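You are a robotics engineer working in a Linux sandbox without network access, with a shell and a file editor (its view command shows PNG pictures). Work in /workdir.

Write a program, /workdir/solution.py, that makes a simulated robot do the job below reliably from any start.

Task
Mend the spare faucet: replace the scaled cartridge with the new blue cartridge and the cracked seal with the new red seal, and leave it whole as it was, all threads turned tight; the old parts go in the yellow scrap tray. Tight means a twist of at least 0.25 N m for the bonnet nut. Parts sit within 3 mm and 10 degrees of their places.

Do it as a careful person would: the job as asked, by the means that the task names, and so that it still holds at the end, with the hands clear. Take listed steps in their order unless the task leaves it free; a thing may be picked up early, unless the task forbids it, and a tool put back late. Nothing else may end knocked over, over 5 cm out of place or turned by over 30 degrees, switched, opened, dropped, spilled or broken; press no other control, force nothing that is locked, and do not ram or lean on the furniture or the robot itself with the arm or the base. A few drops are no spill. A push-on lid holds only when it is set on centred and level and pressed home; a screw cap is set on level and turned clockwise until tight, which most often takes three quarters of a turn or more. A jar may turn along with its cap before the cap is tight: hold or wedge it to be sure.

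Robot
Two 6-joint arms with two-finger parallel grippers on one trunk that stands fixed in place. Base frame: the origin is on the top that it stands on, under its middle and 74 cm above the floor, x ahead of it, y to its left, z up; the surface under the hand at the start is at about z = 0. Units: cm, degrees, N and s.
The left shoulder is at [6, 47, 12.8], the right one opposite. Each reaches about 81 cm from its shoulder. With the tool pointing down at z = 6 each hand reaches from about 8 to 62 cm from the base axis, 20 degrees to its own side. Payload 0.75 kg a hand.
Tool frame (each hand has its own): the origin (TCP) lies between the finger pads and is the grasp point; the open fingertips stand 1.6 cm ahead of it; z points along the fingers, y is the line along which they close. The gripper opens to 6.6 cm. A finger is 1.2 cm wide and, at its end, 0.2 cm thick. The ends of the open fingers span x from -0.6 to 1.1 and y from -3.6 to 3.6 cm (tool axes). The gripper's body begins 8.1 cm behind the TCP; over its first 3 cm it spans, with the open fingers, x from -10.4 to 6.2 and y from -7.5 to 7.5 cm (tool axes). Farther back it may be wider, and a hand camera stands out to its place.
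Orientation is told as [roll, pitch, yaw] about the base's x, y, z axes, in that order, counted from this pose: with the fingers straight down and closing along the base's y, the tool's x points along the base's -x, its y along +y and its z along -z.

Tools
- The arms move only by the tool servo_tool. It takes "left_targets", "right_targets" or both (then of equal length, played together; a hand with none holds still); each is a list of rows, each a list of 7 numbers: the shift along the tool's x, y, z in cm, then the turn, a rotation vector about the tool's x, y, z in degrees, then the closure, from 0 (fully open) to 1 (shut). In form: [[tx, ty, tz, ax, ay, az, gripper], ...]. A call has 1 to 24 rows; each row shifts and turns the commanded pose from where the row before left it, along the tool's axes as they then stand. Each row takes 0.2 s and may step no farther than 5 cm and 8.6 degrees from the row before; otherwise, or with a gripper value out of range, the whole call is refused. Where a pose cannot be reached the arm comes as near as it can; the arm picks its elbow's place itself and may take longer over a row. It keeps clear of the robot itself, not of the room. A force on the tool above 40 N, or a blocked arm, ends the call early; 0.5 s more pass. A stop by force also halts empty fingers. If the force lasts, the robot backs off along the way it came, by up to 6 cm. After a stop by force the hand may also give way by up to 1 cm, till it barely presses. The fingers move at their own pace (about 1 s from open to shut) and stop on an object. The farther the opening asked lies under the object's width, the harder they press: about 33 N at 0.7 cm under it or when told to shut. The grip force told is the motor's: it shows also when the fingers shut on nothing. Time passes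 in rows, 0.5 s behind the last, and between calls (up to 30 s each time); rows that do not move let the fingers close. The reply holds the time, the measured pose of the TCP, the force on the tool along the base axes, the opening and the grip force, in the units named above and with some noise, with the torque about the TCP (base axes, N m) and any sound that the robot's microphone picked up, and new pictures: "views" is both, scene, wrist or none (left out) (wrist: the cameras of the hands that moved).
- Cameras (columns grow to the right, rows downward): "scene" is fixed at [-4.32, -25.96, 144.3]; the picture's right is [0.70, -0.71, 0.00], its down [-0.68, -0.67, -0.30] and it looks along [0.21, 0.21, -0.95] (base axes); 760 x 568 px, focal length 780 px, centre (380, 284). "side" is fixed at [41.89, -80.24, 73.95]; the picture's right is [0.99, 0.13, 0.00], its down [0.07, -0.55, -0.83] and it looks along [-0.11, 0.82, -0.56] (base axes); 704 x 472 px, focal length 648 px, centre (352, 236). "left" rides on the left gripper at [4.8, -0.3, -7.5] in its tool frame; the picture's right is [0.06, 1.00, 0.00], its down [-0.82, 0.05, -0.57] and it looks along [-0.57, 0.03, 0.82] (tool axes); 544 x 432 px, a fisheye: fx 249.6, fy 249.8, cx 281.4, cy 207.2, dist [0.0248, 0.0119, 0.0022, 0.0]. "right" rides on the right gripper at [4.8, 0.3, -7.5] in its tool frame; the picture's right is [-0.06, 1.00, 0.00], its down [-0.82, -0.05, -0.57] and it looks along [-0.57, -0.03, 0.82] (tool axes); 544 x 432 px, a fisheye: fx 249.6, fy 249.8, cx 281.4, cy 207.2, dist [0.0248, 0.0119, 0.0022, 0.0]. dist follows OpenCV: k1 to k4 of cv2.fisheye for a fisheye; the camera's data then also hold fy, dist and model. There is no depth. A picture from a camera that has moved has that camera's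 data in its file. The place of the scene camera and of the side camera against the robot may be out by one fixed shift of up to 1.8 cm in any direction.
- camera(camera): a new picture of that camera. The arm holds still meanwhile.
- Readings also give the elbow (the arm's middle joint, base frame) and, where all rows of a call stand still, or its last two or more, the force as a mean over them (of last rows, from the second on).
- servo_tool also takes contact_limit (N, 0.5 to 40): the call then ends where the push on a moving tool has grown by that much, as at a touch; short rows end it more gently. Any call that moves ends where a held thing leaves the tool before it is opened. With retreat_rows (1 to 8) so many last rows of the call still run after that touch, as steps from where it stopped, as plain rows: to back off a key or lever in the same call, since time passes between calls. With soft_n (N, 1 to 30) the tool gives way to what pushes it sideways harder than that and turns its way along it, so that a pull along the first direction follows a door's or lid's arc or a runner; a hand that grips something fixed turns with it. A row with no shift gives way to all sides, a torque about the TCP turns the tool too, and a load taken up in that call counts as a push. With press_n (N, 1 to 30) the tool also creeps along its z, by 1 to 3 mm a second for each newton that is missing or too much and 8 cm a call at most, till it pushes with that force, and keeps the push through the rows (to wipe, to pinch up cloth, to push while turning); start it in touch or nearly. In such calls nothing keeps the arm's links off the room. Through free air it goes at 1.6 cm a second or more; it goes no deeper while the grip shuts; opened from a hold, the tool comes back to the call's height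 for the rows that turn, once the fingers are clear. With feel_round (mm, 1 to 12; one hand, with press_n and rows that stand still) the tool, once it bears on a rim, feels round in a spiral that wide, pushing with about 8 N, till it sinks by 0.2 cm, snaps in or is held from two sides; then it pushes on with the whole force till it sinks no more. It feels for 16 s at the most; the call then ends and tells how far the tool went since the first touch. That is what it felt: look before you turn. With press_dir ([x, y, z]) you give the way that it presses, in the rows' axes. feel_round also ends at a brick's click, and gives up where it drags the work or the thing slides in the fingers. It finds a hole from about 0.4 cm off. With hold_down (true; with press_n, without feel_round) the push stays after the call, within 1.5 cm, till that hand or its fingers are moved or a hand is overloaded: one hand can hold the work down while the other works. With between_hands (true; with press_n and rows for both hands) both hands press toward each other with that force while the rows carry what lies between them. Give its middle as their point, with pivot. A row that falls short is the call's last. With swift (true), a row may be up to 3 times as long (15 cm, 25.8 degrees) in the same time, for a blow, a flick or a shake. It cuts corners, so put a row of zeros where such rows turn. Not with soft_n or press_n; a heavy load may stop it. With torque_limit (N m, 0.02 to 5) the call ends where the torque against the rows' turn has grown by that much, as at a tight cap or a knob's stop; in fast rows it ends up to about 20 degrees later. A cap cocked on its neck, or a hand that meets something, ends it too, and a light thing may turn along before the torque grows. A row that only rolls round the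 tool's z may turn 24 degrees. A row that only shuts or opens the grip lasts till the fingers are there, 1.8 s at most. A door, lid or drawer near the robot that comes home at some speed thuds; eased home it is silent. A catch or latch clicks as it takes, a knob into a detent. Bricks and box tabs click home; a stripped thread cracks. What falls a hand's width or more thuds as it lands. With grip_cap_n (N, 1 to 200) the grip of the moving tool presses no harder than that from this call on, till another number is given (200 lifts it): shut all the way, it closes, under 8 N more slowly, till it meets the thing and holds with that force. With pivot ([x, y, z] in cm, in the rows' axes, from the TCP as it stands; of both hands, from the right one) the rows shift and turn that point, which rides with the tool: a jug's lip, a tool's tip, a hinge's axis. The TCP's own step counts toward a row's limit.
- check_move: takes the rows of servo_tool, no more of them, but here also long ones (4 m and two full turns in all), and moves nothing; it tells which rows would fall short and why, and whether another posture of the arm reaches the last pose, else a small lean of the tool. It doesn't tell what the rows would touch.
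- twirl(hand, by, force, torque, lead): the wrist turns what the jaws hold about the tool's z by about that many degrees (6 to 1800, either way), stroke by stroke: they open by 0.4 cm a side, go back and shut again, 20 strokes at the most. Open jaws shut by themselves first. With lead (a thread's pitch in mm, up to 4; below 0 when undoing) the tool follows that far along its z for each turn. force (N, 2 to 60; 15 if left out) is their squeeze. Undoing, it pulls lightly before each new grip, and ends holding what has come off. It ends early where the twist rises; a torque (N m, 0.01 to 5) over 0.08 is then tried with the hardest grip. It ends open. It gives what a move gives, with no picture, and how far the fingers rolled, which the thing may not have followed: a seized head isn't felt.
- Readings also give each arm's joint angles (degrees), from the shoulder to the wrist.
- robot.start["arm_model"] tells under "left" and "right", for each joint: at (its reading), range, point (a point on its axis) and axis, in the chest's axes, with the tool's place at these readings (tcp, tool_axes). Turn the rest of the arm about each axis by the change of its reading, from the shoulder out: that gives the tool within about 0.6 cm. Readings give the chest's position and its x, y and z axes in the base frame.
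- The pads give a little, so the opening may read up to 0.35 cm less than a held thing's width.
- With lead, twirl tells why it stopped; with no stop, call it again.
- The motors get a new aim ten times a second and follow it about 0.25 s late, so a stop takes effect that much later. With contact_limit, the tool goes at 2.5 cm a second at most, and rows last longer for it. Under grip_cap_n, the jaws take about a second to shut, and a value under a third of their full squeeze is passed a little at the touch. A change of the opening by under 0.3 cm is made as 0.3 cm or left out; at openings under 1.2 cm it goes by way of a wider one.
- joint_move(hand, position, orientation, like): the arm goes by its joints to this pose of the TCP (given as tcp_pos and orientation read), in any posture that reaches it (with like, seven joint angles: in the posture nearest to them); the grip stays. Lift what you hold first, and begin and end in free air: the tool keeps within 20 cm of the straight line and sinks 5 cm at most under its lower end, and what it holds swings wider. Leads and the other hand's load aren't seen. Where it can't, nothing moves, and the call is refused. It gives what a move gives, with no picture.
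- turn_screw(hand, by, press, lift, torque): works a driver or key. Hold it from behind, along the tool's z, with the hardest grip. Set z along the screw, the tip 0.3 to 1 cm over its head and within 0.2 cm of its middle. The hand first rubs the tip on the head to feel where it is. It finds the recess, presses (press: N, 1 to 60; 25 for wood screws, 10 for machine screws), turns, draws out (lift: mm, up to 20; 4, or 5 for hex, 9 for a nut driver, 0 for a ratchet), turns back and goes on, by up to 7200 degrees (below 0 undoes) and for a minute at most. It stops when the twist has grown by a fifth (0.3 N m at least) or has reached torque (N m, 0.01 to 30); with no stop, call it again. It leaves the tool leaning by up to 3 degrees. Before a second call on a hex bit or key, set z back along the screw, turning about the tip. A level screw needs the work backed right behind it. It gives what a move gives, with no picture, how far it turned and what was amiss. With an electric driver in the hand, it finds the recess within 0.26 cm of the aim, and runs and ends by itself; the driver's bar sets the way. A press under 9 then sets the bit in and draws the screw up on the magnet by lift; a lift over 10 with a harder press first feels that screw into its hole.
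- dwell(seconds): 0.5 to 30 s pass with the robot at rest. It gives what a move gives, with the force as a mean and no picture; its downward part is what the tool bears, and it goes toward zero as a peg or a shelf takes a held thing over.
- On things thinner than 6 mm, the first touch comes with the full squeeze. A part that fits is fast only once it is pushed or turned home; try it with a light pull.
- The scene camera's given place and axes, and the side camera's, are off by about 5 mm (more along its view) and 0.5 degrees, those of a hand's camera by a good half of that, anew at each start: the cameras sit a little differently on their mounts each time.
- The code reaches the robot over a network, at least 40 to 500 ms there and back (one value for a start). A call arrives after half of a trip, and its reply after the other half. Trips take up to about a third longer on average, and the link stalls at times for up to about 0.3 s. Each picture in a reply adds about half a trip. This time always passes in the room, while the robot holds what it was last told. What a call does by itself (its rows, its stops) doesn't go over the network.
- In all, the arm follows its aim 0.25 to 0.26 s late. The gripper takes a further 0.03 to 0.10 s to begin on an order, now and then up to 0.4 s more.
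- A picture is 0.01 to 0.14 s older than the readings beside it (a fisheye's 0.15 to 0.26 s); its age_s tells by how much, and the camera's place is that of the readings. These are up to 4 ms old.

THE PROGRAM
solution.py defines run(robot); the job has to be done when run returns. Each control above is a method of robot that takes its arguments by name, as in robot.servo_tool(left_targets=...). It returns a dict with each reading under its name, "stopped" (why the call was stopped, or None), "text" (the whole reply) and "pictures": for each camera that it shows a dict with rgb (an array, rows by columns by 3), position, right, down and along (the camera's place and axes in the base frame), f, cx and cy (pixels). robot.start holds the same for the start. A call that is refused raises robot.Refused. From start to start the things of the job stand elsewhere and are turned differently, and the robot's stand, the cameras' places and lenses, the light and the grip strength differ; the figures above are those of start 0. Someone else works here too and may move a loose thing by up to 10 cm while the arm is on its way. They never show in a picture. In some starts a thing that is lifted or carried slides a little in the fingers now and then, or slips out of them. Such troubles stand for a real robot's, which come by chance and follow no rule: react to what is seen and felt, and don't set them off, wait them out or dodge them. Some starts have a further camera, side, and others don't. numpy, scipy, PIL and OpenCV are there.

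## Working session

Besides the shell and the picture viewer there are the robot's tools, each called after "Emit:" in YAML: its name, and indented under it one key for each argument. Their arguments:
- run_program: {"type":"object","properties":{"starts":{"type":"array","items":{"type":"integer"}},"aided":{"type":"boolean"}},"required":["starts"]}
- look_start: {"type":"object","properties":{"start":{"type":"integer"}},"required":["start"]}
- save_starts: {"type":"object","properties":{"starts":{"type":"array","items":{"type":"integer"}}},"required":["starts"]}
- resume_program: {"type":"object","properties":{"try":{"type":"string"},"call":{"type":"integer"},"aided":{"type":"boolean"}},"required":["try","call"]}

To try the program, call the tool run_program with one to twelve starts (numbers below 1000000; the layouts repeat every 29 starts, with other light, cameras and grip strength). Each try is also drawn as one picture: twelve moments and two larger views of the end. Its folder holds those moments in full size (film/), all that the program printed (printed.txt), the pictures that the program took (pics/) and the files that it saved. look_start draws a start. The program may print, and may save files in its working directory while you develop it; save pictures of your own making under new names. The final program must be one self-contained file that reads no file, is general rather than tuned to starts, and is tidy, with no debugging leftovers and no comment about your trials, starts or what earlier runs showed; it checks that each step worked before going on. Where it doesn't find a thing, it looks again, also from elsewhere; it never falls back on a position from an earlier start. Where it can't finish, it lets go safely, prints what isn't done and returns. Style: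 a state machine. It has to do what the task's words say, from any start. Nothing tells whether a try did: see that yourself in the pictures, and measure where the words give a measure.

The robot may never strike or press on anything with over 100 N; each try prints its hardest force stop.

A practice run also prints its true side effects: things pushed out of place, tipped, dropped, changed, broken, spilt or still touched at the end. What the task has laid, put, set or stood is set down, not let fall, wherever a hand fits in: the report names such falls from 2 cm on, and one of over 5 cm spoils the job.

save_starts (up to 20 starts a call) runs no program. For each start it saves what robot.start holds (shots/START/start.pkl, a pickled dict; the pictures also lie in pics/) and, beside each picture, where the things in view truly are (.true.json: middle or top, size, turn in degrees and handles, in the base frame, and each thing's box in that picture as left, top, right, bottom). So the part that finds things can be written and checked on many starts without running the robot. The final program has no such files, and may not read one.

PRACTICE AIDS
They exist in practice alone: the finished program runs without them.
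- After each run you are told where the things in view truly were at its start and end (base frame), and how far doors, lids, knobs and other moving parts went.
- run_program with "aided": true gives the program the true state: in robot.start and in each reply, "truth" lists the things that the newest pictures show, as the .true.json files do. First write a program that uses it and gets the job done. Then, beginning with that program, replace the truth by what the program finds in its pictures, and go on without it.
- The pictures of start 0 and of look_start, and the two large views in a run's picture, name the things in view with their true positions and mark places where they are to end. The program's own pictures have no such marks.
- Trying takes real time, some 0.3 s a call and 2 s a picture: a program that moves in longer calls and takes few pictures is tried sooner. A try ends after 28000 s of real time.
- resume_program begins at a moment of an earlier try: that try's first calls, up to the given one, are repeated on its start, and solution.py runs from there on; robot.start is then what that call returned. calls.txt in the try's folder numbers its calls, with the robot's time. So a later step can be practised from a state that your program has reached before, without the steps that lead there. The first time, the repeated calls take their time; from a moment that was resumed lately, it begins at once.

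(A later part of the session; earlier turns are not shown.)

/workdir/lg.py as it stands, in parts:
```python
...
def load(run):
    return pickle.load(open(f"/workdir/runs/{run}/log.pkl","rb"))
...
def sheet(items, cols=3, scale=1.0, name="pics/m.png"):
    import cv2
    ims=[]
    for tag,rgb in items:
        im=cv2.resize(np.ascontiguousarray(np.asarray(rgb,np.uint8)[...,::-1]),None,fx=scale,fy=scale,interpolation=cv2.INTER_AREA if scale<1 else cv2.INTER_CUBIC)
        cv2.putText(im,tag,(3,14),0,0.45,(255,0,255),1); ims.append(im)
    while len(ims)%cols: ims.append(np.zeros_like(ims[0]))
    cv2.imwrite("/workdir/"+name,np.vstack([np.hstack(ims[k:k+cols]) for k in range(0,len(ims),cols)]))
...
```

```bash
cd /workdir && grep "VARIANT\|seized\|RESULT\|held" runs/018_start6/dbg.txt | cut -c1-150; grep "seized new seal\|held new seal\|RESULT\|FELL" runs/018_start10/dbg.txt | cut -c1-150;  grep "seized crack\|held crack\|RESULT\|FELL" runs/018_start1[45]/dbg.txt | cut -c1-170; python3 - <<'E'
from lg import *
items=[]
for run in ("018_start6","018_start10","018_start14"):
    start,log=load(run); on=False
    for e in log:
        if e[0]=="note" and e[1].startswith("seized") and "seal" in e[1]: on=True
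        elif e[0]=="look" and on:
            on=False
            if "hand" in (e[3]["parts"]["new seal"][0],e[3]["parts"]["cracked seal"][0]): items.append(("%s t%.0f w%.2f"%(run,e[3]["t"],e[3]["w"]),np.array(e[2]["rgb"])[110:290,170:400]))
sheet(items,3,2)
E
```

```text
== seized new seal t 18.7 #13 r [ -4.06 -24.54   3.2 ] h67 l31 w 2.95 F [-0.3, -2.6, 3.4] 0.03
  held new seal 0.67 [ -3.82 -24.25   5.15] tilt 1.1 slid [-0.17 -0.02 -0.07] T [ -3.9 -24.    5.1] -180/1
  held new seal 0.71 [  5.98 -25.58   7.51] tilt 1.1 slid [-0.   -0.01  0.  ] T [  5.9 -25.2   7.5] -170/1
###### VARIANT sink
== seized new seal t 39.1 #29 r [  5.67 -25.16   2.72] h77 l31 w 2.2 F [-2.1, -1.1, 3.4] 0.01
RESULT sink:FAIL T [  6.  -25.    0.9] -169/0
###### VARIANT none
== seized new seal t 53.4 #40 r [  5.75 -25.29   2.87] h68 l31 w 1.88 F [-0.9, 1.3, -0.2] 0.05
RESULT none:FAIL T [  5.6 -24.9   0.9] -167/0
###### VARIANT sink
== seized new seal t 66.4 #50 r [  5.6  -24.97   2.83] h65 l32 w 2.0 F [-4.7, -1.7, 6.8] -0.09
RESULT sink:FAIL T [  5.9 -24.9   0.9] -171/0
###### VARIANT press
== seized new seal t 82.1 #60 r [  5.81 -24.85   2.83] h66 l32 w 1.95 F [-3.6, -3.6, 8.1] 0.09
RESULT press:FAIL T [  5.7 -24.6   0.9] -173/0
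###### VARIANT wall
== seized new seal t 98.0 #74 r [  7.   -25.51   2.57] h44 l0 w 0.3 F [-1.3, -0.8, 10.2] 0.09
  held new seal 0.21 [  5.92 -24.79   5.01] tilt 2.0 slid [0.11 0.01 0.02] T [  6.1 -24.7   5. ] -171/1
RESULT wall:0.30/0.30 T [  6.1 -24.7   5. ] -171/1
  held new seal 0.13 [  5.88 -25.27   7.59] tilt 0.1 slid [ 0.06 -0.    0.02] T [  6.  -25.2   7.6] -169/1
###### VARIANT up
== seized new seal t 117.8 #90 r [  7.01 -25.42   2.55] h46 l0 w 1.98 F [-0.8, -2.3, 7.3] 0.09
RESULT up:FAIL T [  6.2 -25.4   0.9] -169/0
###### VARIANT sink20
== seized new seal t 132.2 #103 r [  6.55 -25.75   2.81] h67 l32 w 1.65 F [1.8, -0.6, 8.1] 0.16
RESULT sink20:FAIL T [  6.4 -25.4   0.9] -163/0
###### VARIANT none
== seized new seal t 144.3 #112 r [  6.61 -25.76   2.84] h67 l31 w 1.9 F [-5.2, -4.4, 3.6] -0.07
RESULT none:FAIL T [  6.7 -25.5   0.9] -167/0
###### VARIANT sink
== seized new seal t 157.8 #123 r [  6.82 -25.24   2.8 ] h70 l32 w 2.33 F [-5.1, -3.3, 7.6] -0.12
  held new seal 0.21 [  6.98 -25.31   4.21] tilt 0.4 slid [0.09 0.   0.05] T [  6.9 -25.2   4.3] -170/1
RESULT sink:2.33/1.85 T [  6.9 -25.2   4.3] -170/1
  held new seal 0.35 [  4.44 -19.96   7.72] tilt 31.8 slid [-0.1  -0.   -0.39] T [  4.5 -19.9   7.2] 173/2
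FELL new cartridge from [  4.48 -13.92  15.56] T [  5.25 -18.26   0.3 ] -72/90
RESULT new cartridge ['-72/90']: 1 (48s) T [ -8.89 -26.68   4.2 ] -55/2
FELL new cartridge from [ -7.27 -22.44   8.41] T [-17.69 -19.    -0.8 ] -136/90
RESULT new cartridge ['-136/90']: 2 (104s) T [  2.75 -26.58   3.9 ] -171/1
== seized new seal t 203.8 #131 r [ -4.22 -24.23   3.36] h62 l19 w 2.91 F [1.0, 1.3, -0.3] 0.08
  held new seal 0.68 [ -3.89 -24.07   5.28] tilt 0.3 slid [-0.   -0.02  0.04] T [ -3.8 -24.    5.2] -180/1
FELL new seal from [  1.8  -18.64  12.93] T [  3.2 -20.6   0.9] 172/0
== seized new seal t 221.6 #146 r [  3.35 -20.55   2.78] h63 l20 w 2.32 F [-1.0, -1.5, 9.3] 0.1
  held new seal 0.32 [  3.56 -20.38   3.93] tilt 61.2 slid [-0.07 -0.    0.66] T [  3.3 -20.6   4.4] 176/1
RESULT new seal ['172/0']: 1 (18s) T [  3.3 -20.6   4.4] 176/1
FELL new seal from [ -8.48 -12.99  11.57] T [ -6.3 -11.3   0.9] -153/0
== seized new seal t 240.2 #159 r [ -6.27 -10.92   2.95] h76 l20 w 1.93 F [-0.7, -0.9, 4.0] -0.02
== seized new seal t 258.0 #173 r [ -5.93 -11.05   2.86] h77 l21 w 1.97 F [0.3, 1.0, 8.4] 0.06
== seized new seal t 272.4 #183 r [ -5.75 -10.94   3.08] h66 l21 w 2.02 F [0.5, 1.9, -0.3] 0.07
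== seized new seal t 286.8 #193 r [ -6.62 -10.92   2.84] h66 l20 w 2.29 F [-7.0, -3.5, 10.8] 0.06
== seized new seal t 304.0 #207 r [ -6.23 -10.9    3.  ] h77 l21 w 1.89 F [-2.6, -4.2, 0.7] -0.09
== seized new seal t 322.0 #221 r [ -7.07 -10.4    2.86] h78 l21 w 2.12 F [-5.2, -5.8, 12.6] -0.01
== seized new seal t 340.0 #235 r [ -6.44 -10.68   2.86] h77 l20 w 2.09 F [-0.9, -4.5, 14.9] 0.1
RESULT new seal ['-153/0']: 0 (119s) T [ -6.7 -10.8   0.9] -163/0
runs/018_start14/dbg.txt:== seized cracked seal t 190.5 #118 l [-0.13  0.26 14.34] h-55 l28 w 2.89 F [-1.8, 1.8, -0.2] 0.0
runs/018_start14/dbg.txt:  held cracked seal 0.57 [-0.02  0.06 14.5 ] tilt 2.2 slid [-0.23  0.01 -0.07] T [ 0.   0.  14.5] 4/3
runs/018_start14/dbg.txt:  held cracked seal 0.55 [-0.01  0.05 17.34] tilt 3.5 slid [-0.02 -0.   -0.  ] T [ 0.   0.  17.3] 4/3
runs/018_start14/dbg.txt:FELL cracked seal from [ 3.44 13.59  7.66] T [ 2.5 10.8  0.9] -18/0
runs/018_start14/dbg.txt:== seized cracked seal t 219.5 #136 l [ 3.96 10.9   2.93] h-92 l16 w 0.44 F [2.0, -1.1, 10.8] -0.1
runs/018_start14/dbg.txt:  held cracked seal 0.54 [ 2.91 11.51  5.03] tilt 50.8 slid [ 0.68 -0.02 -0.18] T [ 3.3 10.6  4.5] -21/8
runs/018_start14/dbg.txt:== seized cracked seal t 238.9 #149 l [ 9.13 19.91  3.27] h-24 l15 w 2.07 F [-2.1, 1.1, 8.8] 0.07
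runs/018_start14/dbg.txt:RESULT cracked seal ['-18/0']: 3 (48s) T [ 9.  20.   1.3] 87/180
runs/018_start14/dbg.txt:== seized cracked seal t 252.3 #159 l [ 9.46 20.42  3.25] h-32 l15 w 1.97 F [0.8, 0.7, 5.9] -0.07
runs/018_start14/dbg.txt:== seized cracked seal t 266.7 #171 l [ 9.26 19.8   3.26] h-29 l15 w 2.01 F [-2.2, 2.0, 4.6] -0.01
runs/018_start14/dbg.txt:== seized cracked seal t 278.6 #181 l [ 9.09 19.55  3.3 ] h-28 l15 w 2.04 F [1.1, -1.4, 3.0] 0.08
runs/018_start14/dbg.txt:== seized cracked seal t 294.5 #193 l [ 9.4  19.85  3.25] h-31 l15 w 2.01 F [-5.0, 3.6, 7.5] 0.05
runs/018_start14/dbg.txt:== seized cracked seal t 307.6 #203 l [ 9.33 20.11  3.29] h-28 l15 w 2.01 F [-4.1, 3.5, 6.0] -0.01
runs/018_start14/dbg.txt:== seized cracked seal t 322.3 #214 l [ 9.72 20.49  3.29] h-15 l15 w 2.07 F [-1.4, 1.2, 7.8] 0.07
runs/018_start14/dbg.txt:== seized cracked seal t 340.9 #229 l [10.31 20.88  3.04] h0 l1 w 2.07 F [1.6, -0.3, 6.2] 0.0
runs/018_start15/dbg.txt:== seized cracked seal t 192.4 #125 l [ 0.21 -0.12 14.29] h-52 l29 w 2.88 F [1.0, -1.3, -0.8] 0.03
runs/018_start15/dbg.txt:  held cracked seal 0.58 [ 0.05  0.21 14.3 ] tilt 1.9 slid [-0.04  0.04 -0.06] T [ 0.   0.1 14.3] -5/2
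runs/018_start15/dbg.txt:  held cracked seal 0.62 [ 0.07  0.28 17.26] tilt 2.6 slid [ 0.01  0.01 -0.03] T [ 0.1  0.2 17.2] -5/2
runs/018_start15/dbg.txt:FELL cracked seal from [-5.85 18.22 12.66] T [-8.2 16.6  0.9] -21/0
runs/018_start15/dbg.txt:== seized cracked seal t 216.7 #142 l [-9.21 16.46  2.61] h-167 l29 w 1.9 F [-1.4, 3.3, 2.9] -0.06
runs/018_start15/dbg.txt:== seized cracked seal t 234.5 #151 l [-9.05 16.29  2.56] h-167 l30 w 1.95 F [-0.6, -2.7, 4.2] 0.18
runs/018_start15/dbg.txt:== seized cracked seal t 255.8 #163 l [-8.88 15.98  2.54] h-167 l30 w 2.23 F [-1.2, -1.4, 12.4] 0.08
runs/018_start15/dbg.txt:== seized cracked seal t 274.3 #173 l [-8.94 16.1   2.63] h-166 l29 w 1.9 F [-0.1, -0.8, 0.7] -0.09
runs/018_start15/dbg.txt:== seized cracked seal t 292.6 #182 l [-8.88 15.94  2.57] h-166 l30 w 1.95 F [-1.4, -2.2, 8.9] 0.04
runs/018_start15/dbg.txt:== seized cracked seal t 314.0 #192 l [-8.77 16.19  2.54] h-164 l30 w 2.6 F [-7.4, 7.2, 17.5] 0.11
runs/018_start15/dbg.txt:  held cracked seal 0.23 [-7.49 15.58  5.04] tilt 3.1 slid [-0.03  0.   -0.  ] T [-7.6 15.5  4.7] -16/3
runs/018_start15/dbg.txt:  held cracked seal 0.50 [10.91 21.28  9.25] tilt 75.1 slid [ 1.98 -0.03 -0.36] T [ 9.2 20.9  7.9] -23/1
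runs/018_start15/dbg.txt:  held cracked seal 0.33 [ 9.52 24.83  9.38] tilt 97.1 slid [ 0.69 -0.02  0.32] T [ 8.7 22.2  8. ] 42/15
runs/018_start15/dbg.txt:RESULT cracked seal ['-21/0']: 7 (157s) T [ 8.3 21.3  1.3] 41/0
```

View /workdir/pics/m.png

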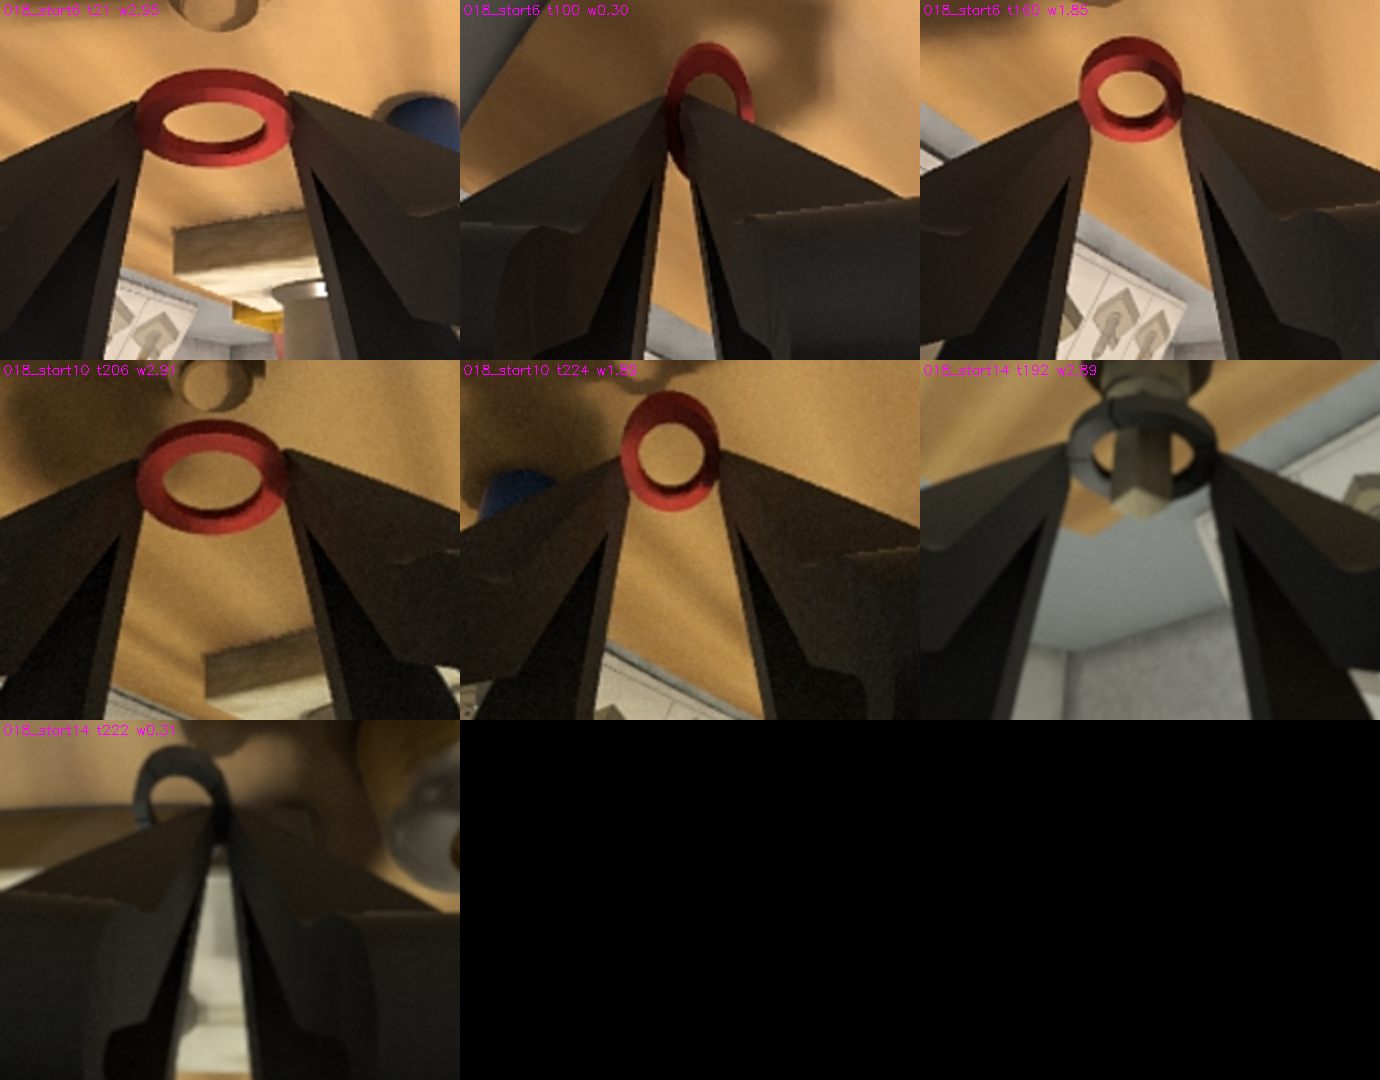

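```bash
cd /workdir && grep -h "seal red" runs/011*/dbg.txt runs/014*/dbg.txt runs/01[023]*/dbg.txt | cut -c1-110; grep -n "SEAL =\|CARTRIDGE =\|NUT =\|DOME =\|LEVER =\|LUG =" -A2 src/b_solids.py
```

```text
  seal red [-0.39 -0.32  0.27] T [ 0.1  0.1 12. ] -175/28
  seal red [-0.5  -0.47  0.38] T [ 0.   0.1 12.3] -164/27
  seal red [0.47 0.47 0.49] T [ 0.1  0.  12.3] -92/0
  seal red [-0.51 -0.27 -0.16] T [ 0.1  0.1 12.1] -168/26
  seal red [-0.44 -0.37 -0.29] T [ 0.1  0.1 12.1] -168/26
  seal red [-0.46 -0.26 -0.19] T [ 0.1  0.1 12.1] -169/25
  seal red [-0.44 -0.27 -0.2 ] T [ 0.1  0.1 12.1] -169/25
  seal red [-0.47 -0.23 -0.13] T [ 0.1  0.1 12.1] -169/25
  seal red [-0.47 -0.29 -0.21] T [ 0.1  0.1 12.1] -169/25
  seal red [-0.46 -0.24 -0.16] T [ 0.1  0.1 12.1] -169/25
  seal red [-0.05 -0.05 -0.04] T [-0.1 -0.1 12.3] 14/0
  seal red [-0.04 -0.04 -0.03] T [ 0.   0.  12.3] -6/0
  seal red [0.46 0.46 0.47] T [ 0.   0.  12.3] -159/0
  seal red [0.47 0.48 0.49] T [ 0.1  0.1 12.3] -161/0
  seal red [-0.42 -0.36  0.27] T [ 0.1  0.2 12.1] -174/27
  seal red [-0.28 -0.15  0.51] T [ 0.1  0.1 12.2] -175/28
  seal red [0.24 0.5  0.5  0.52] T [ 0.   0.1 12.3] -161/0
  seal red [0.44 0.47 0.48 0.49] T [ 0.   0.2 12.3] -168/26
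  seal red [0.24 0.49 0.5  0.51] T [ 0.   0.4 12.3] -156/0
  seal red [0.37 0.5  0.51 0.52] T [ 0.   0.1 12.3] -159/0
  seal red [0.27 0.48 0.49 0.51] T [ 0.1  0.1 12.3] -167/0
  seal red [0.28 0.49 0.51 0.51] T [ 0.   0.1 12.3] -162/0
  seal red [0.27 0.47 0.48 0.49] T [ 0.1  0.2 12.3] -164/0
  seal red [0.43 0.46 0.47 0.5 ] T [ 0.   0.  12.2] -158/21
  seal red [0.37 0.47 0.49 0.5 ] T [ 0.1  0.1 12.3] -154/0
  seal red [0.42 0.46 0.47 0.49] T [ 0.   0.1 12.2] -167/23
  seal red [0.44 0.48 0.49 0.51] T [ 0.   0.  12.1] -158/26
160:NUT = turned((2.27, 0, 1), (2.27, 2.7, 1), (1.14, 2.7, 1), (1.14, 0, 0), bore=1.93)
161:DOME = turned((2.64, 0, 1), (2.64, 3.42, 0), (1.81, 4.21, 0), (1.24, 4.21, 1), (1.24, 0, 0), bore=2.4)
162:SEAL = turned((1.51, 0, 1), (1.51, 0.4, 1), (1.03, 0.4, 1), (1.03, 0, 0))
163:LEVER = (turned((1.48, 0, 1), (1.48, 2.1, 0), (1.21, 2.4, 1), (0, 2.4, 0)) + block(-0.45, 0.45, -0.45, 0.45, 0, 0.02)
164-         + tapered(block(-7.8, -0.9, -1.07, 1.07, 1.54, 2.17), 0.043))
165:CARTRIDGE = (turned((1.51, 0, 1), (1.51, 3.79, 1), (0, 3.79, 0)) + turned((0.96, 3.79, 1), (0.96, 4.93, 1), (0, 4.93, 0))
166-             + block(-0.45, 0.45, -0.45, 0.45, 4.93, 7.5, spacing=0.11))
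167:LUG = block(1.4, 1.81, -0.28, 0.28, 2.05, 3.04, spacing=0.1)
168-BODY = (turned((3.39, 3.7, 1), (3.39, 4.0, 1), (0, 4.0, 0)) + turned((2.64, 4.0, 1), (2.64, 9.89, 1), (0, 9.89, 0))
169-        + turned((1.86, 9.89, 1), (1.86, 11.27, 1), (1.56, 11.27, 1), (1.56, 0, 0))
```

```bash
cd /workdir && cat src/b_solids.py
```

```text
# ---------------------------------------------------------------- solids and their edges

class Solid:
    """A rigid shape. Each row of `edges` is a point, its tangent, the normals of the two faces that meet
    there and 1 for a crease; `bulk` holds tests that tell which points lie inside."""

    def __init__(self, edges=np.zeros((0, 13)), bulk=()):
        self.edges, self.bulk = edges, list(bulk)

    def __add__(self, other):
        return Solid(np.vstack([self.edges, other.edges]), self.bulk + other.bulk)

    def moved(self, pose):
        edges = self.edges.copy()
        edges[:, :12] = (edges[:, :12].reshape(-1, 3) @ pose.R.T).reshape(-1, 12)
        edges[:, :3] += pose.p
        return Solid(edges, [lambda X, test=test: test(pose.local(X)) for test in self.bulk])

    def hides(self, points, eye):
        ray = (eye - points)[:, None]
        X = points[:, None] + np.hstack([unit(ray) * (0.12 * 1.33 ** np.arange(12))[:, None], ray * np.linspace(0.2, 0.8, 10)[:, None]])
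        return np.any([np.zeros(len(X), bool)] + [test(X).any(1) for test in self.bulk], 0)

    def outline(self, eye):
        """The rows of `edges` that show from `eye`."""
        ray = eye - self.edges[:, :3]
        one, other = (ray * self.edges[:, 6:9]).sum(1) > 0, (ray * self.edges[:, 9:12]).sum(1) > 0
        rows = self.edges[(one != other) | (one & (self.edges[:, 12] > 0))]
        return rows[~self.hides(rows[:, :3], eye)]


def turned(*profile, spacing=0.2, bore=0.0):
    """A solid about z, open below to the radius `bore`. The profile runs up the outside and in over the top:
    (radius, height, crease)."""
    r, z, crease = np.array(profile, float).T
    faces = np.vstack([[0, -1], unit(np.c_[np.diff(z), -np.diff(r)])])
    angle = np.arange(48) * np.pi / 24

    def ring(radial, axial, by=0.0):
        return np.c_[radial * np.cos(angle + by), radial * np.sin(angle + by), np.full(48, axial)]

    rows = [np.c_[ring(bore, z[0]), ring(1, 0, np.pi / 2), ring(0, -1), ring(0, -1), np.ones(48)]] if bore else []
    for k in range(len(r) - 1):
        rim = np.c_[ring(r[k], z[k]), ring(1, 0, np.pi / 2), ring(*faces[k]), ring(*faces[k + 1]), np.full(48, crease[k])]
        rows.append(rim[::1 if r[k] > 1.15 else 2])
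        count = round((z[k + 1] - z[k]) / spacing) if r[k + 1] > 0 else 0
        for t in (np.arange(count) + 0.5) / max(count, 1):
            rows.append(np.c_[ring(r[k] + t * (r[k + 1] - r[k]), z[k] + t * (z[k + 1] - z[k])),
                              ring(-faces[k + 1, 1], faces[k + 1, 0]), ring(*faces[k + 1], -np.pi / 48),
                              ring(*faces[k + 1], np.pi / 48), np.zeros(48)])
    top = z.argmax() + 1
    return Solid(np.vstack(rows), [lambda X: level_length(X) < np.interp(X[..., 2], z[:top], r[:top], 0, 0) - 0.04])


def block(x0, x1, y0, y1, z0, z1, spacing=0.2):
    middle, half = vec(x0 + x1, y0 + y1, z0 + z1) / 2, vec(x1 - x0, y1 - y0, z1 - z0) / 2
    axes, rows = np.eye(3), []
    for k in range(3):
        count = max(round(2 * half[k] / spacing), 1)
        for t in (2 * np.arange(count) + 1) / count - 1:
            rows += [[*middle + half * (t * axes[k] + a + b), *axes[k], *a, *b, 1]
                     for a in (axes[k - 1], -axes[k - 1]) for b in (axes[k - 2], -axes[k - 2])]
    return Solid(np.array(rows), [lambda X: (np.abs(X - middle) < half - 0.04).all(-1)])


def tapered(solid, rate):
    """The solid, its width along y changed by this share for each cm along x."""
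    def scale(X):
        return 1 + rate * X[..., :1] * [0, 1, 0]

    edges = np.c_[solid.edges[:, :3] * scale(solid.edges), solid.edges[:, 3:]]
    return Solid(edges, [lambda X, test=test: test(X / np.maximum(scale(X), 0.1)) for test in solid.bulk])


def doubt_of(shift, turn, arm=np.zeros(3)):
    """The square root of a pose's covariance: it may be off by these cm and degrees, and it turns
    about a point from which `arm` leads to its origin."""
    root = np.diag(np.r_[shift, np.radians(turn)])
    root[:3, 3:] = np.cross(root[3:, 3:], arm).T
    return root


def seen_edges(view, solid, pose, cover):
    """The solid's edge points that show in the view, one to a cell and counted from its origin, and their tangents."""
    rows = solid.outline(pose.local(view.pose.p))
    rows = rows[np.sort(np.unique(view.project(pose.place(rows[:, :3])) // view.cell @ [1, 1j], return_index=True)[1])]
    points = pose.place(rows[:, :3])
    clear = (sample(view.clear, view.project(points)) > 0.5) & ~cover.hides(points, view.pose.p)
    return points[clear] - pose.p, rows[clear, 3:6] @ pose.R.T


DRAWS = np.vstack([np.zeros(6), np.random.RandomState(0).randn(3000, 6)])


def doubled(along):
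    """The grain of edges that run along these directions in a picture."""
    along = unit(along)
    return np.stack([along[..., 1] ** 2 - along[..., 0] ** 2, -2 * along[..., 0] * along[..., 1]], -1)


def sweep_solid(view, solid, stances, spots, count):
    """Roughly tries each stance at each spot; returns so many of the best poses."""
    grain, scores = cv2.GaussianBlur(view.grain, (0, 0), 130 / np.linalg.norm(view.pose.p - spots.mean(0))), []
    for stance in stances:
        rows = solid.outline(stance.local(view.pose.p - spots.mean(0)))
        rows = rows[np.linspace(0, len(rows) - 1, 50).astype(int)]
        points = spots[:, None] + stance.place(rows[:, :3])
        uv = view.project(points)
        scores.append((sample(grain, uv) * doubled(view.project(points + 0.01 * rows[:, 3:6] @ stance.R.T) - uv)).sum((1, 2)))
    return [stances[k // len(spots)].plus(spots[k % len(spots)]) for k in np.argsort(-np.ravel(scores))[:count]]


def scan_solid(view, solid, pose, doubt, cover=Solid(), count=2000):
    """Tries poses within the doubt; returns the one whose edges best run along the picture's, and how well."""
    points, tangents = seen_edges(view, solid, pose, cover)
    if len(points) < 20:
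        return pose, 0.0
    pick = np.linspace(0, len(points) - 1, min(len(points), 140)).astype(int)
    uv, slope = view.slope(pose.p + points[pick])
    across = doubled(np.einsum("nij,nj->ni", slope, tangents[pick]))
    slope = np.concatenate([slope, np.cross(points[pick, None], slope)], -1).reshape(-1, 6) @ doubt
    draws = 1.2 * DRAWS[:count]
    for narrow in (0.3, 0.1, 0.0):
        moved = uv + (draws @ slope.T).reshape(len(draws), -1, 2)
        score = np.einsum("knc,nc->k", sample(view.grain, moved), across) / (len(pick) + 10)
        best = np.argsort(0.004 * (draws ** 2).sum(1) - score)[:count // 100]
        draws = (draws[best, None] + narrow * DRAWS[:30]).reshape(-1, 6)
    return pose.changed(doubt @ draws[0]), float(score[best[0]])


def fit_solid(view, solid, pose, doubt, cover=Solid(), start=None):
    """The pose near the given one at which the solid's edges fit best, and the share of them that is seen there."""
    given, prior = pose, np.linalg.inv(doubt @ doubt.T)
    pose = start or scan_solid(view, solid, pose, doubt, cover)[0]
    for reach in (3.5, 2.5, 1.8, 1.5):
        points, tangents = seen_edges(view, solid, pose, cover)
        if len(points) < 20:
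            return given, 0.0
        uv, normal, gain = view.edge_frame(points + pose.p, tangents, np.cross(tangents, view.pose.p - pose.p))
        steps = np.arange(-reach - 1.5, reach + 1.6, 0.5)
        colour = profiles(view.crisp, uv, normal, steps)
        rise = np.linalg.norm(colour[:, 2:] - colour[:, :-2], axis=-1)
        left, here, right = rise[:, :-2], rise[:, 1:-1], rise[:, 2:]
        peaks = (here >= left) * (here > right) * here / (here + 3 * view.noise)
        best = np.arange(len(uv)), (peaks * np.exp(-0.5 * (steps[2:-2] / reach) ** 2)).argmax(1)
        found = steps[2:-2][best[1]] + 0.25 * np.clip((right - left)[best] / ((2 * here - left - right)[best] + 1e-6), -1, 1)
        trust = np.clip(2.5 * peaks[best] - 0.6, 0, 1)
        J, change, step = np.c_[gain, np.cross(points, gain)], pose.change_from(given), np.zeros(6)
        for _ in range(4):
            miss = found - J @ step
            weight = 0.3 * trust / (1 + (miss / (0.6 * reach)) ** 2) ** 2
            step = np.linalg.solve(J.T @ (J * weight[:, None]) + prior, J.T @ (weight * found) - prior @ change)
        pose = pose.changed(step)
    return pose, float((trust * (np.abs(miss) < 0.8)).sum() / (len(miss) + 10))


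# Each shape stands on its origin. The cartridge's lug points along x, the spout and the lever's handle against it.
NUT = turned((2.27, 0, 1), (2.27, 2.7, 1), (1.14, 2.7, 1), (1.14, 0, 0), bore=1.93)
DOME = turned((2.64, 0, 1), (2.64, 3.42, 0), (1.81, 4.21, 0), (1.24, 4.21, 1), (1.24, 0, 0), bore=2.4)
SEAL = turned((1.51, 0, 1), (1.51, 0.4, 1), (1.03, 0.4, 1), (1.03, 0, 0))
LEVER = (turned((1.48, 0, 1), (1.48, 2.1, 0), (1.21, 2.4, 1), (0, 2.4, 0)) + block(-0.45, 0.45, -0.45, 0.45, 0, 0.02)
         + tapered(block(-7.8, -0.9, -1.07, 1.07, 1.54, 2.17), 0.043))
CARTRIDGE = (turned((1.51, 0, 1), (1.51, 3.79, 1), (0, 3.79, 0)) + turned((0.96, 3.79, 1), (0.96, 4.93, 1), (0, 4.93, 0))
             + block(-0.45, 0.45, -0.45, 0.45, 4.93, 7.5, spacing=0.11))
LUG = block(1.4, 1.81, -0.28, 0.28, 2.05, 3.04, spacing=0.1)
BODY = (turned((3.39, 3.7, 1), (3.39, 4.0, 1), (0, 4.0, 0)) + turned((2.64, 4.0, 1), (2.64, 9.89, 1), (0, 9.89, 0))
        + turned((1.86, 9.89, 1), (1.86, 11.27, 1), (1.56, 11.27, 1), (1.56, 0, 0))
        + turned((1.15, 2.0, 0), (1.15, 9.02, 1), (0, 9.02, 0)).moved(Pose(vec(0, 0, 6.56), rot_y(-79.2))))
TRAY = block(-4.9, 4.9, -6.37, 6.37, 0, 2.5)
```

```bash
cd /workdir && for s in 0 2 7 3; do echo "=== $s"; sed -n '/FELL/,$p' runs/018_start$s/dbg.txt | grep "FELL\|TROUBLE\|RESULT\|SEARCH\|== seized\|== down\|######\|TEXT" | cut -c1-190 | head -${N:-42}; done
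```

```text
=== 0
FELL lever from [-2.58 19.89  6.96] T [-9.13 20.21  0.7 ] 117/178
###### recover 1 t 21.0 #12
  SEARCH lever 4 1 0.33 [-7.29 18.44  2.1 ] -153/90 0 T [-9.13 20.21  0.7 ] 117/178
  SEARCH lever 4 2 0.42 [-7.35 16.77  1.7 ] -245/179 0 T [-9.13 20.21  0.7 ] 117/178
  SEARCH lever 4 3 0.47 [-7.45 16.63  1.63] -243/179 0 T [-9.13 20.21  0.7 ] 117/178
== seized lever t 51.5 #24 l [-9.09 20.31  2.92] h-62 l43 w 0.0 F [1.5, 0.2, 2.5] 0.0
TROUBLE recover the lever was missed
###### recover 2 t 54.7 #26
  SEARCH lever 4 1 0.17 [-5.58 13.87  1.73] -70/178 0 T [-6.23 14.81  0.7 ] 117/178
  SEARCH lever 18 1 0.64 [-4.54 11.38  1.74] -243/178 0 T [-6.23 14.81  0.7 ] 117/178
  SEARCH lever 4 1 0.56 [-4.49 11.42  1.69] -243/178 0 T [-6.23 14.81  0.7 ] 117/178
  SEARCH lever 4 2 0.53 [-4.42 11.49  1.68] -244/178 0 T [-6.23 14.81  0.7 ] 117/178
== seized lever t 89.6 #40 l [-6.46 15.34  3.01] h-62 l43 w 1.66 F [4.6, -2.1, -0.3] 0.03
== down lever t 103.8 #47 l [-8.76 24.27  6.99] h20 l60 w 1.66 F [-1.2, 0.3, -6.7] -0.08
  SEARCH lever 4 1 0.38 [-8.79 22.94  2.7 ] -237/115 1 T [-5.84 24.36  0.2 ] 14/90
  SEARCH lever 4 2 0.43 [-9.06 22.9   2.02] 18/90 0 T [-5.84 24.36  0.2 ] 14/90
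  SEARCH lever 4 3 0.44 [-9.   22.98  1.95] 13/90 0 T [-5.84 24.36  0.2 ] 14/90
   TEXT #58 ["left hand out of reach, approached as far as the arm can: row 2 (row 2: the arm would meet the robot's body; short by 0.4 cm and 0.0 degrees)"]
   TEXT #59 ["left hand out of reach, approached as far as the arm can: row 1 (row 1: the arm would meet the robot's body; short by 0.7 cm and 0.0 degrees)"]
   TEXT #60 ["left hand out of reach, approached as far as the arm can: row 1 (row 1: the arm would meet the robot's body; short by 3.2 cm and 1.0 degrees)"]
TROUBLE recover the left hand was held up
###### recover 3 t 137.6 #60
  SEARCH lever 4 1 0.41 [-9.08 23.01  2.12] 15/90 0 T [-5.84 24.36  0.2 ] 14/90
  SEARCH lever 4 2 0.43 [-9.09 22.98  1.98] 21/91 0 T [-5.84 24.36  0.2 ] 14/90
  SEARCH lever 4 3 0.43 [-8.99 23.03  1.92] 15/90 0 T [-5.84 24.36  0.2 ] 14/90
   TEXT #70 ["left hand out of reach, approached as far as the arm can: row 1 (row 1: the arm would meet the robot's body; short by 0.8 cm and 0.0 degrees)"]
   TEXT #71 ["left hand out of reach, approached as far as the arm can: row 1 (row 1: the arm would meet the robot's body; short by 3.1 cm and 1.0 degrees)"]
TROUBLE recover the left hand was held up
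###### recover 4 t 166.9 #71
  SEARCH lever 4 1 0.33 [-9.02 23.03  2.06] 9/90 0 T [-5.84 24.36  0.2 ] 14/90
  SEARCH lever 4 2 0.41 [-9.11 23.    1.95] 12/90 0 T [-5.84 24.36  0.2 ] 14/90
  SEARCH lever 4 3 0.43 [-9.01 23.02  1.88] 15/90 0 T [-5.84 24.36  0.2 ] 14/90
   TEXT #81 ["left hand out of reach, approached as far as the arm can: row 1 (row 1: the arm would meet the robot's body; short by 0.7 cm and 2.0 degrees)"]
   TEXT #82 ["left hand out of reach, approached as far as the arm can: row 1 (row 1: the arm would meet the robot's body; short by 3.2 cm and 7.0 degrees)"]
TROUBLE recover the left hand was held up
###### recover 5 t 195.8 #82
  SEARCH lever 4 1 0.41 [-9.11 23.09  2.13] 13/90 0 T [-5.84 24.36  0.2 ] 14/90
  SEARCH lever 4 2 0.41 [-9.16 23.05  2.01] 14/90 0 T [-5.84 24.36  0.2 ] 14/90
  SEARCH lever 4 3 0.45 [-9.02 23.    1.82] 12/90 0 T [-5.84 24.36  0.2 ] 14/90
   TEXT #92 ["left hand out of reach, approached as far as the arm can: row 1 (row 1: the arm would meet the robot's body; short by 0.9 cm and 0.0 degrees)"]
   TEXT #93 ["left hand out of reach, approached as far as the arm can: row 1 (row 1: the arm would meet the robot's body; short by 2.7 cm and 1.0 degrees)"]
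TROUBLE recover the left hand was held up
=== 2
FELL lever from [ -0.25 -19.8   10.29] T [ -4.67 -19.13   0.7 ] 148/178
###### recover 1 t 23.1 #14
  SEARCH lever 4 1 0.70 [ -1.27 -21.16   1.61] -212/179 0 T [ -4.67 -19.13   0.7 ] 148/178
== seized lever t 38.3 #25 r [ -4.91 -18.95   2.58] h-212 l27 w 1.71 F [-5.2, -6.4, 10.9] -0.14
== down lever t 54.3 #33 r [ 12.6  -27.22   7.16] h24 l73 w 1.71 F [1.0, -0.2, -5.0] 0.01
  SEARCH lever 4 1 0.50 [ 11.84 -26.54   2.54] -248/71 1 T [  8.46 -27.32   0.  ] -176/89
  SEARCH lever 4 2 0.45 [ 11.68 -26.69   2.11] -167/90 0 T [  8.46 -27.32   0.  ] -176/89
  SEARCH lever 4 3 0.45 [ 11.7 -26.6   2.1] -168/90 0 T [  8.46 -27.32   0.  ] -176/89
== seized lever t 89.5 #47 r [ 11.03 -24.21   3.09] h-260 l15 w 2.34 F [-6.0, -1.2, 1.8] 0.05
== down lever t 101.5 #55 r [ 10.41 -20.19   3.04] h57 l16 w 2.34 F [-0.6, -1.2, -2.2] 0.06
== seized lever t 111.3 #62 r [  7.5  -26.13   2.59] h56 l43 w 0.81 F [-4.7, -0.1, 3.2] 0.06
== down lever t 124.8 #69 r [  4.78 -24.55   7.42] h-243 l62 w 0.81 F [-0.5, 1.0, -3.2] 0.16
  SEARCH lever 4 1 0.75 [  4.45 -24.67   2.09] 18/11 0 T [  6.88 -23.77  -0.4 ] 19/11
== seized lever t 139.5 #79 r [  6.76 -23.87   3.31] h18 l30 w 2.85 F [-2.2, -1.2, 2.8] 0.04
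RESULT lever ['148/178']: 1 (125s) T [  6.98 -23.87   2.7 ] 19/11
FELL lever from [ -7.3  -19.62   8.26] T [-18.33 -24.38  -0.7 ] -173/90
###### recover 2 t 147.3 #84
  SEARCH lever 4 1 0.23 [ -7.25 -24.41   2.12] 7/11 0 T [-18.33 -24.38  -0.7 ] -173/90
  SEARCH lever 18 1 0.64 [-15.11 -23.44   1.38] -143/92 1 T [-18.33 -24.38  -0.7 ] -173/90
  SEARCH lever 4 1 0.56 [-15.25 -23.48   1.27] -172/90 0 T [-18.33 -24.38  -0.7 ] -173/90
  SEARCH lever 4 2 0.60 [-15.16 -23.37   1.85] 26/86 1 T [-18.33 -24.38  -0.7 ] -173/90
   TEXT #95 ["right hand out of reach, approached as far as the arm can: row 1 (row 1: the arm would meet the robot's body; short by 0.9 cm and 0.0 degrees)"]
   TEXT #96 ["right hand out of reach, approached as far as the arm can: row 1 (row 1: the arm would meet the robot's body; short by 1.0 cm and 0.0 degrees)"]
   TEXT #97 ["right hand out of reach, approached as far as the arm can: row 1 (row 1: the arm would meet the robot's body; short by 3.1 cm and 2.0 degrees)"]
TROUBLE recover the right hand was held up
###### recover 3 t 173.6 #97
  SEARCH lever 4 1 0.64 [-15.3  -23.48   1.28] -172/90 0 T [-18.33 -24.38  -0.7 ] -173/90
   TEXT #104 ["right hand out of reach, approached as far as the arm can: row 2 (row 2: the arm would meet the robot's body; short by 0.9 cm and 0.0 degrees)"]
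   TEXT #105 ["right hand out of reach, approached as far as the arm can: row 1 (row 1: the arm would meet the robot's body; short by 1.8 cm and 1.0 degrees)"]
TROUBLE recover the right hand was held up
###### recover 4 t 186.1 #105
  SEARCH lever 4 1 0.49 [-15.36 -23.44   1.27] -171/90 0 T [-18.33 -24.38  -0.7 ] -173/90
  SEARCH lever 4 2 0.55 [-15.17 -23.47   1.2 ] -169/90 0 T [-18.33 -24.38  -0.7 ] -173/90
   TEXT #114 ["right hand out of reach, approached as far as the arm can: row 2 (row 2: the arm would meet the robot's body; short by 0.7 cm and 0.0 degrees)"]
   TEXT #115 ["right hand out of reach, approached as far as the arm can: row 1 (row 1: the arm would meet the robot's body; short by 1.9 cm and 0.0 degrees)"]
TROUBLE recover the right hand was held up
###### recover 5 t 203.0 #115
  SEARCH lever 4 1 0.58 [-15.29 -23.47   1.25] -176/90 0 T [-18.33 -24.38  -0.7 ] -173/90
  SEARCH lever 4 2 0.60 [-15.18 -23.48   1.21] -171/90 0 T [-18.33 -24.38  -0.7 ] -173/90
   TEXT #124 ["right hand out of reach, approached as far as the arm can: row 2 (row 2: the arm would meet the robot's body; short by 1.0 cm and 0.0 degrees)"]
   TEXT #125 ["right hand out of reach, approached as far as the arm can: row 1 (row 1: the arm would meet the robot's body; short by 1.9 cm and 1.0 degrees)"]
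TROUBLE recover the right hand was held up
=== 7
FELL lever from [ 4.65 22.4  15.63] T [ 8.82 21.04  0.5 ] -110/90
###### recover 1 t 22.0 #13
  SEARCH lever 4 1 0.17 [ 5.48 25.87  3.02] -1/138 1 T [ 8.82 21.04  0.5 ] -110/90
  SEARCH lever 18 1 0.32 [12.27 23.11  2.49] -24/11 0 T [ 8.82 21.04  0.5 ] -110/90
  SEARCH lever 4 1 0.24 [16.59 21.48  2.38] -269/40 1 T [ 8.82 21.04  0.5 ] -110/90
  SEARCH lever 18 1 0.43 [ 4.18 41.61  1.28] -5/90 0 T [ 8.82 21.04  0.5 ] -110/90
  SEARCH lever 4 1 0.36 [ 4.92 41.81  0.88] 84/178 0 T [ 8.82 21.04  0.5 ] -110/90
  SEARCH lever 4 2 0.38 [ 7.53 41.41  2.3 ] -131/60 1 T [ 8.82 21.04  0.5 ] -110/90
  SEARCH lever 4 3 0.32 [ 4.18 42.13  1.3 ] -9/90 0 T [ 8.82 21.04  0.5 ] -110/90
  SEARCH lever 18 1 0.35 [18.62 13.95  2.11] -78/126 1 T [ 8.82 21.04  0.5 ] -110/90
  SEARCH lever 4 1 0.43 [18.06 12.32  2.63] 64/124 1 T [ 8.82 21.04  0.5 ] -110/90
  SEARCH lever 4 2 0.32 [17.98 10.54  2.02] -267/114 1 T [ 8.82 21.04  0.5 ] -110/90
  SEARCH lever 18 1 0.13 [-6.18 19.46  2.14] 4/90 0 T [ 8.82 21.04  0.5 ] -110/90
  SEARCH lever 18 1 0.47 [ 4.18 41.7   0.88] 87/178 0 T [ 8.82 21.04  0.5 ] -110/90
  SEARCH lever 4 1 0.36 [ 4.23 41.76  1.32] -100/10 0 T [ 8.82 21.04  0.5 ] -110/90
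  SEARCH lever 4 2 0.32 [ 4.06 42.07  1.25] -6/90 0 T [ 8.82 21.04  0.5 ] -110/90
  SEARCH lever 4 3 0.35 [ 4.1  41.54  2.18] -208/105 1 T [ 8.82 21.04  0.5 ] -110/90
  SEARCH lever 18 1 0.37 [11.02 50.03  2.  ] 61/158 1 T [ 8.82 21.04  0.5 ] -110/90
  SEARCH lever 4 1 0.31 [13.55 48.75  2.18] 17/140 1 T [ 8.82 21.04  0.5 ] -110/90
  SEARCH lever 4 2 0.20 [14.17 48.87  1.66] 16/143 1 T [ 8.82 21.04  0.5 ] -110/90
  SEARCH lever 18 1 0.24 [-29.94  -4.02   3.21] -145/69 1 T [ 8.82 21.04  0.5 ] -110/90
  SEARCH lever 18 1 0.32 [16.77  4.89  1.33] -90/145 1 T [ 8.82 21.04  0.5 ] -110/90
  SEARCH lever 4 1 0.31 [18.96  5.63  1.5 ] -89/23 1 T [ 8.82 21.04  0.5 ] -110/90
  SEARCH lever 4 2 0.33 [18.39  5.82  1.85] 54/122 1 T [ 8.82 21.04  0.5 ] -110/90
  SEARCH lever 4 3 0.34 [18.44  6.03  1.86] 57/120 1 T [ 8.82 21.04  0.5 ] -110/90
  SEARCH lever 18 1 0.34 [ -6.46 -12.15   2.13] -57/11 0 T [ 8.82 21.04  0.5 ] -110/90
  SEARCH lever 4 1 0.31 [ -3.81 -16.37   2.22] -250/11 0 T [ 8.82 21.04  0.5 ] -110/90
  SEARCH lever 4 2 0.33 [ -3.59 -15.79   2.07] -238/11 0 T [ 8.82 21.04  0.5 ] -110/90
  SEARCH lever 4 3 0.24 [ -6.21 -15.46   2.2 ] 67/11 0 T [ 8.82 21.04  0.5 ] -110/90
TROUBLE recover the left hand does not find the lever
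###### recover 2 t 179.3 #67
  SEARCH lever 4 1 0.00 [ 5.13 24.25  3.64] -203/40 1 T [ 8.82 21.04  0.5 ] -110/90
  SEARCH lever 18 1 0.36 [10.48 23.17  3.7 ] -222/141 1 T [ 8.82 21.04  0.5 ] -110/90
  SEARCH lever 18 1 0.38 [18.4  12.39  1.9 ] 68/131 1 T [ 8.82 21.04  0.5 ] -110/90
  SEARCH lever 4 1 0.40 [17.29 12.63  3.95] -39/123 1 T [ 8.82 21.04  0.5 ] -110/90
  SEARCH lever 4 2 0.37 [19.52 11.22  0.7 ] -94/178 0 T [ 8.82 21.04  0.5 ] -110/90
  SEARCH lever 4 3 0.38 [19.53 11.1   0.69] -94/178 0 T [ 8.82 21.04  0.5 ] -110/90
TROUBLE recover the right hand cannot get at the lever
###### recover 3 t 215.5 #80
  SEARCH lever 4 1 0.31 [16.87 13.99  3.05] -147/68 1 T [ 8.82 21.04  0.5 ] -110/90
  SEARCH lever 4 2 0.36 [17.53  9.41  2.41] 73/64 1 T [ 8.82 21.04  0.5 ] -110/90
  SEARCH lever 4 3 0.25 [17.4  12.23  1.78] 87/67 1 T [ 8.82 21.04  0.5 ] -110/90
=== 3
FELL dome from [ 5.43 18.57 15.37] T [14.8 46.9  0. ] -109/180
###### recover 1 t 50.5 #28
  SEARCH dome 4 1 0.26 [ 7.64 18.37  3.88] -88/90 0 T [14.8 46.9  0. ] -109/180
  SEARCH dome 4 2 0.23 [ 7.73 17.2   4.64] -173/52 1 T [14.8 46.9  0. ] -109/180
  SEARCH dome 18 1 0.31 [ 8.75 22.18  3.87] -90/90 0 T [14.8 46.9  0. ] -109/180
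  SEARCH dome 4 1 0.22 [ 7.92 18.8   4.34] 86/75 1 T [14.8 46.9  0. ] -109/180
  SEARCH dome 18 1 0.22 [ 8.22 17.78  3.88] -88/90 0 T [14.8 46.9  0. ] -109/180
  SEARCH dome 18 1 0.11 [ 7.15 16.76  4.04] -182/150 1 T [14.8 46.9  0. ] -109/180
  SEARCH dome 18 1 0.11 [-15.29  23.25   2.64] -217/90 0 T [14.8 46.9  0. ] -109/180
  SEARCH dome 18 1 0.48 [ 4.47 40.11  2.64] 82/90 0 T [14.8 46.9  0. ] -109/180
  SEARCH dome 4 1 0.31 [ 5.18 40.58  2.83] -4/104 1 T [14.8 46.9  0. ] -109/180
  SEARCH dome 4 2 0.36 [ 5.32 40.08  2.58] 82/90 0 T [14.8 46.9  0. ] -109/180
  SEARCH dome 4 3 0.32 [ 6.21 44.54  2.08] -99/91 1 T [14.8 46.9  0. ] -109/180
  SEARCH dome 18 1 0.42 [14.73 46.98  2.21] -6/180 0 T [14.8 46.9  0. ] -109/180
  SEARCH dome 4 1 0.35 [14.68 47.27  2.2 ] 1/180 0 T [14.8 46.9  0. ] -109/180
  SEARCH dome 4 2 0.37 [14.68 47.19  2.18] -1/180 0 T [14.8 46.9  0. ] -109/180
  SEARCH dome 4 3 0.27 [14.73 47.15  2.18] -1/180 0 T [14.8 46.9  0. ] -109/180
  SEARCH dome 18 1 0.23 [-8.04  4.17  6.83] -266/72 1 T [14.8 46.9  0. ] -109/180
  SEARCH dome 18 1 0.20 [13.4   4.42  3.54] -89/90 0 T [14.8 46.9  0. ] -109/180
  SEARCH dome 18 1 0.25 [  3.82 -12.62   3.91] -124/37 1 T [14.8 46.9  0. ] -109/180
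TROUBLE recover the left hand does not find the dome
###### recover 2 t 132.9 #64
  SEARCH dome 4 1 0.27 [ 6.85 15.94  4.64] -182/47 1 T [14.8 46.9  0. ] -109/180
  SEARCH dome 4 2 0.17 [ 7.   16.88  3.86] 72/90 0 T [14.8 46.9  0. ] -109/180
  SEARCH dome 18 1 0.43 [11.67  3.28  3.75] 6/143 1 T [14.8 46.9  0. ] -109/180
  SEARCH dome 4 1 0.23 [9.49 4.42 3.53] -175/90 0 T [14.8 46.9  0. ] -109/180
  SEARCH dome 18 1 0.20 [ 7.19 19.38  4.13] 89/144 1 T [14.8 46.9  0. ] -109/180
  SEARCH dome 18 1 0.26 [  5.61 -12.11   3.88] -32/28 1 T [14.8 46.9  0. ] -109/180
  SEARCH dome 18 1 0.28 [ -5.19 -22.79   4.17] 77/49 1 T [14.8 46.9  0. ] -109/180
  SEARCH dome 18 1 0.23 [ -7.35 -52.77   3.4 ] -97/56 1 T [14.8 46.9  0. ] -109/180
  SEARCH dome 18 1 0.24 [ -4.73 -24.29   4.13] -238/54 1 T [14.8 46.9  0. ] -109/180
  SEARCH dome 18 1 0.29 [-30.75  -4.19   3.1 ] -175/127 1 T [14.8 46.9  0. ] -109/180
  SEARCH dome 18 1 0.20 [14.   -8.02  4.34] -170/54 1 T [14.8 46.9  0. ] -109/180
  SEARCH dome 18 1 0.32 [10.71  0.77  4.02] -168/33 1 T [14.8 46.9  0. ] -109/180
  SEARCH dome 4 1 0.38 [5.58 0.12 6.32] -183/90 0 T [14.8 46.9  0. ] -109/180
  SEARCH dome 4 2 0.11 [ 5.82 -0.03  6.28] -181/90 0 T [14.8 46.9  0. ] -109/180
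TROUBLE recover the right hand does not find the dome
###### recover 3 t 197.7 #93
  SEARCH dome 4 1 0.28 [ 7.23 17.89  4.41] 78/69 1 T [14.8 46.9  0. ] -109/180
  SEARCH dome 4 2 0.20 [ 7.88 17.08  3.83] -269/90 0 T [14.8 46.9  0. ] -109/180
  SEARCH dome 18 1 0.31 [ 8.73 21.81  3.87] -89/90 0 T [14.8 46.9  0. ] -109/180
  SEARCH dome 4 1 0.25 [ 7.84 18.74  4.44] 83/72 1 T [14.8 46.9  0. ] -109/180
```

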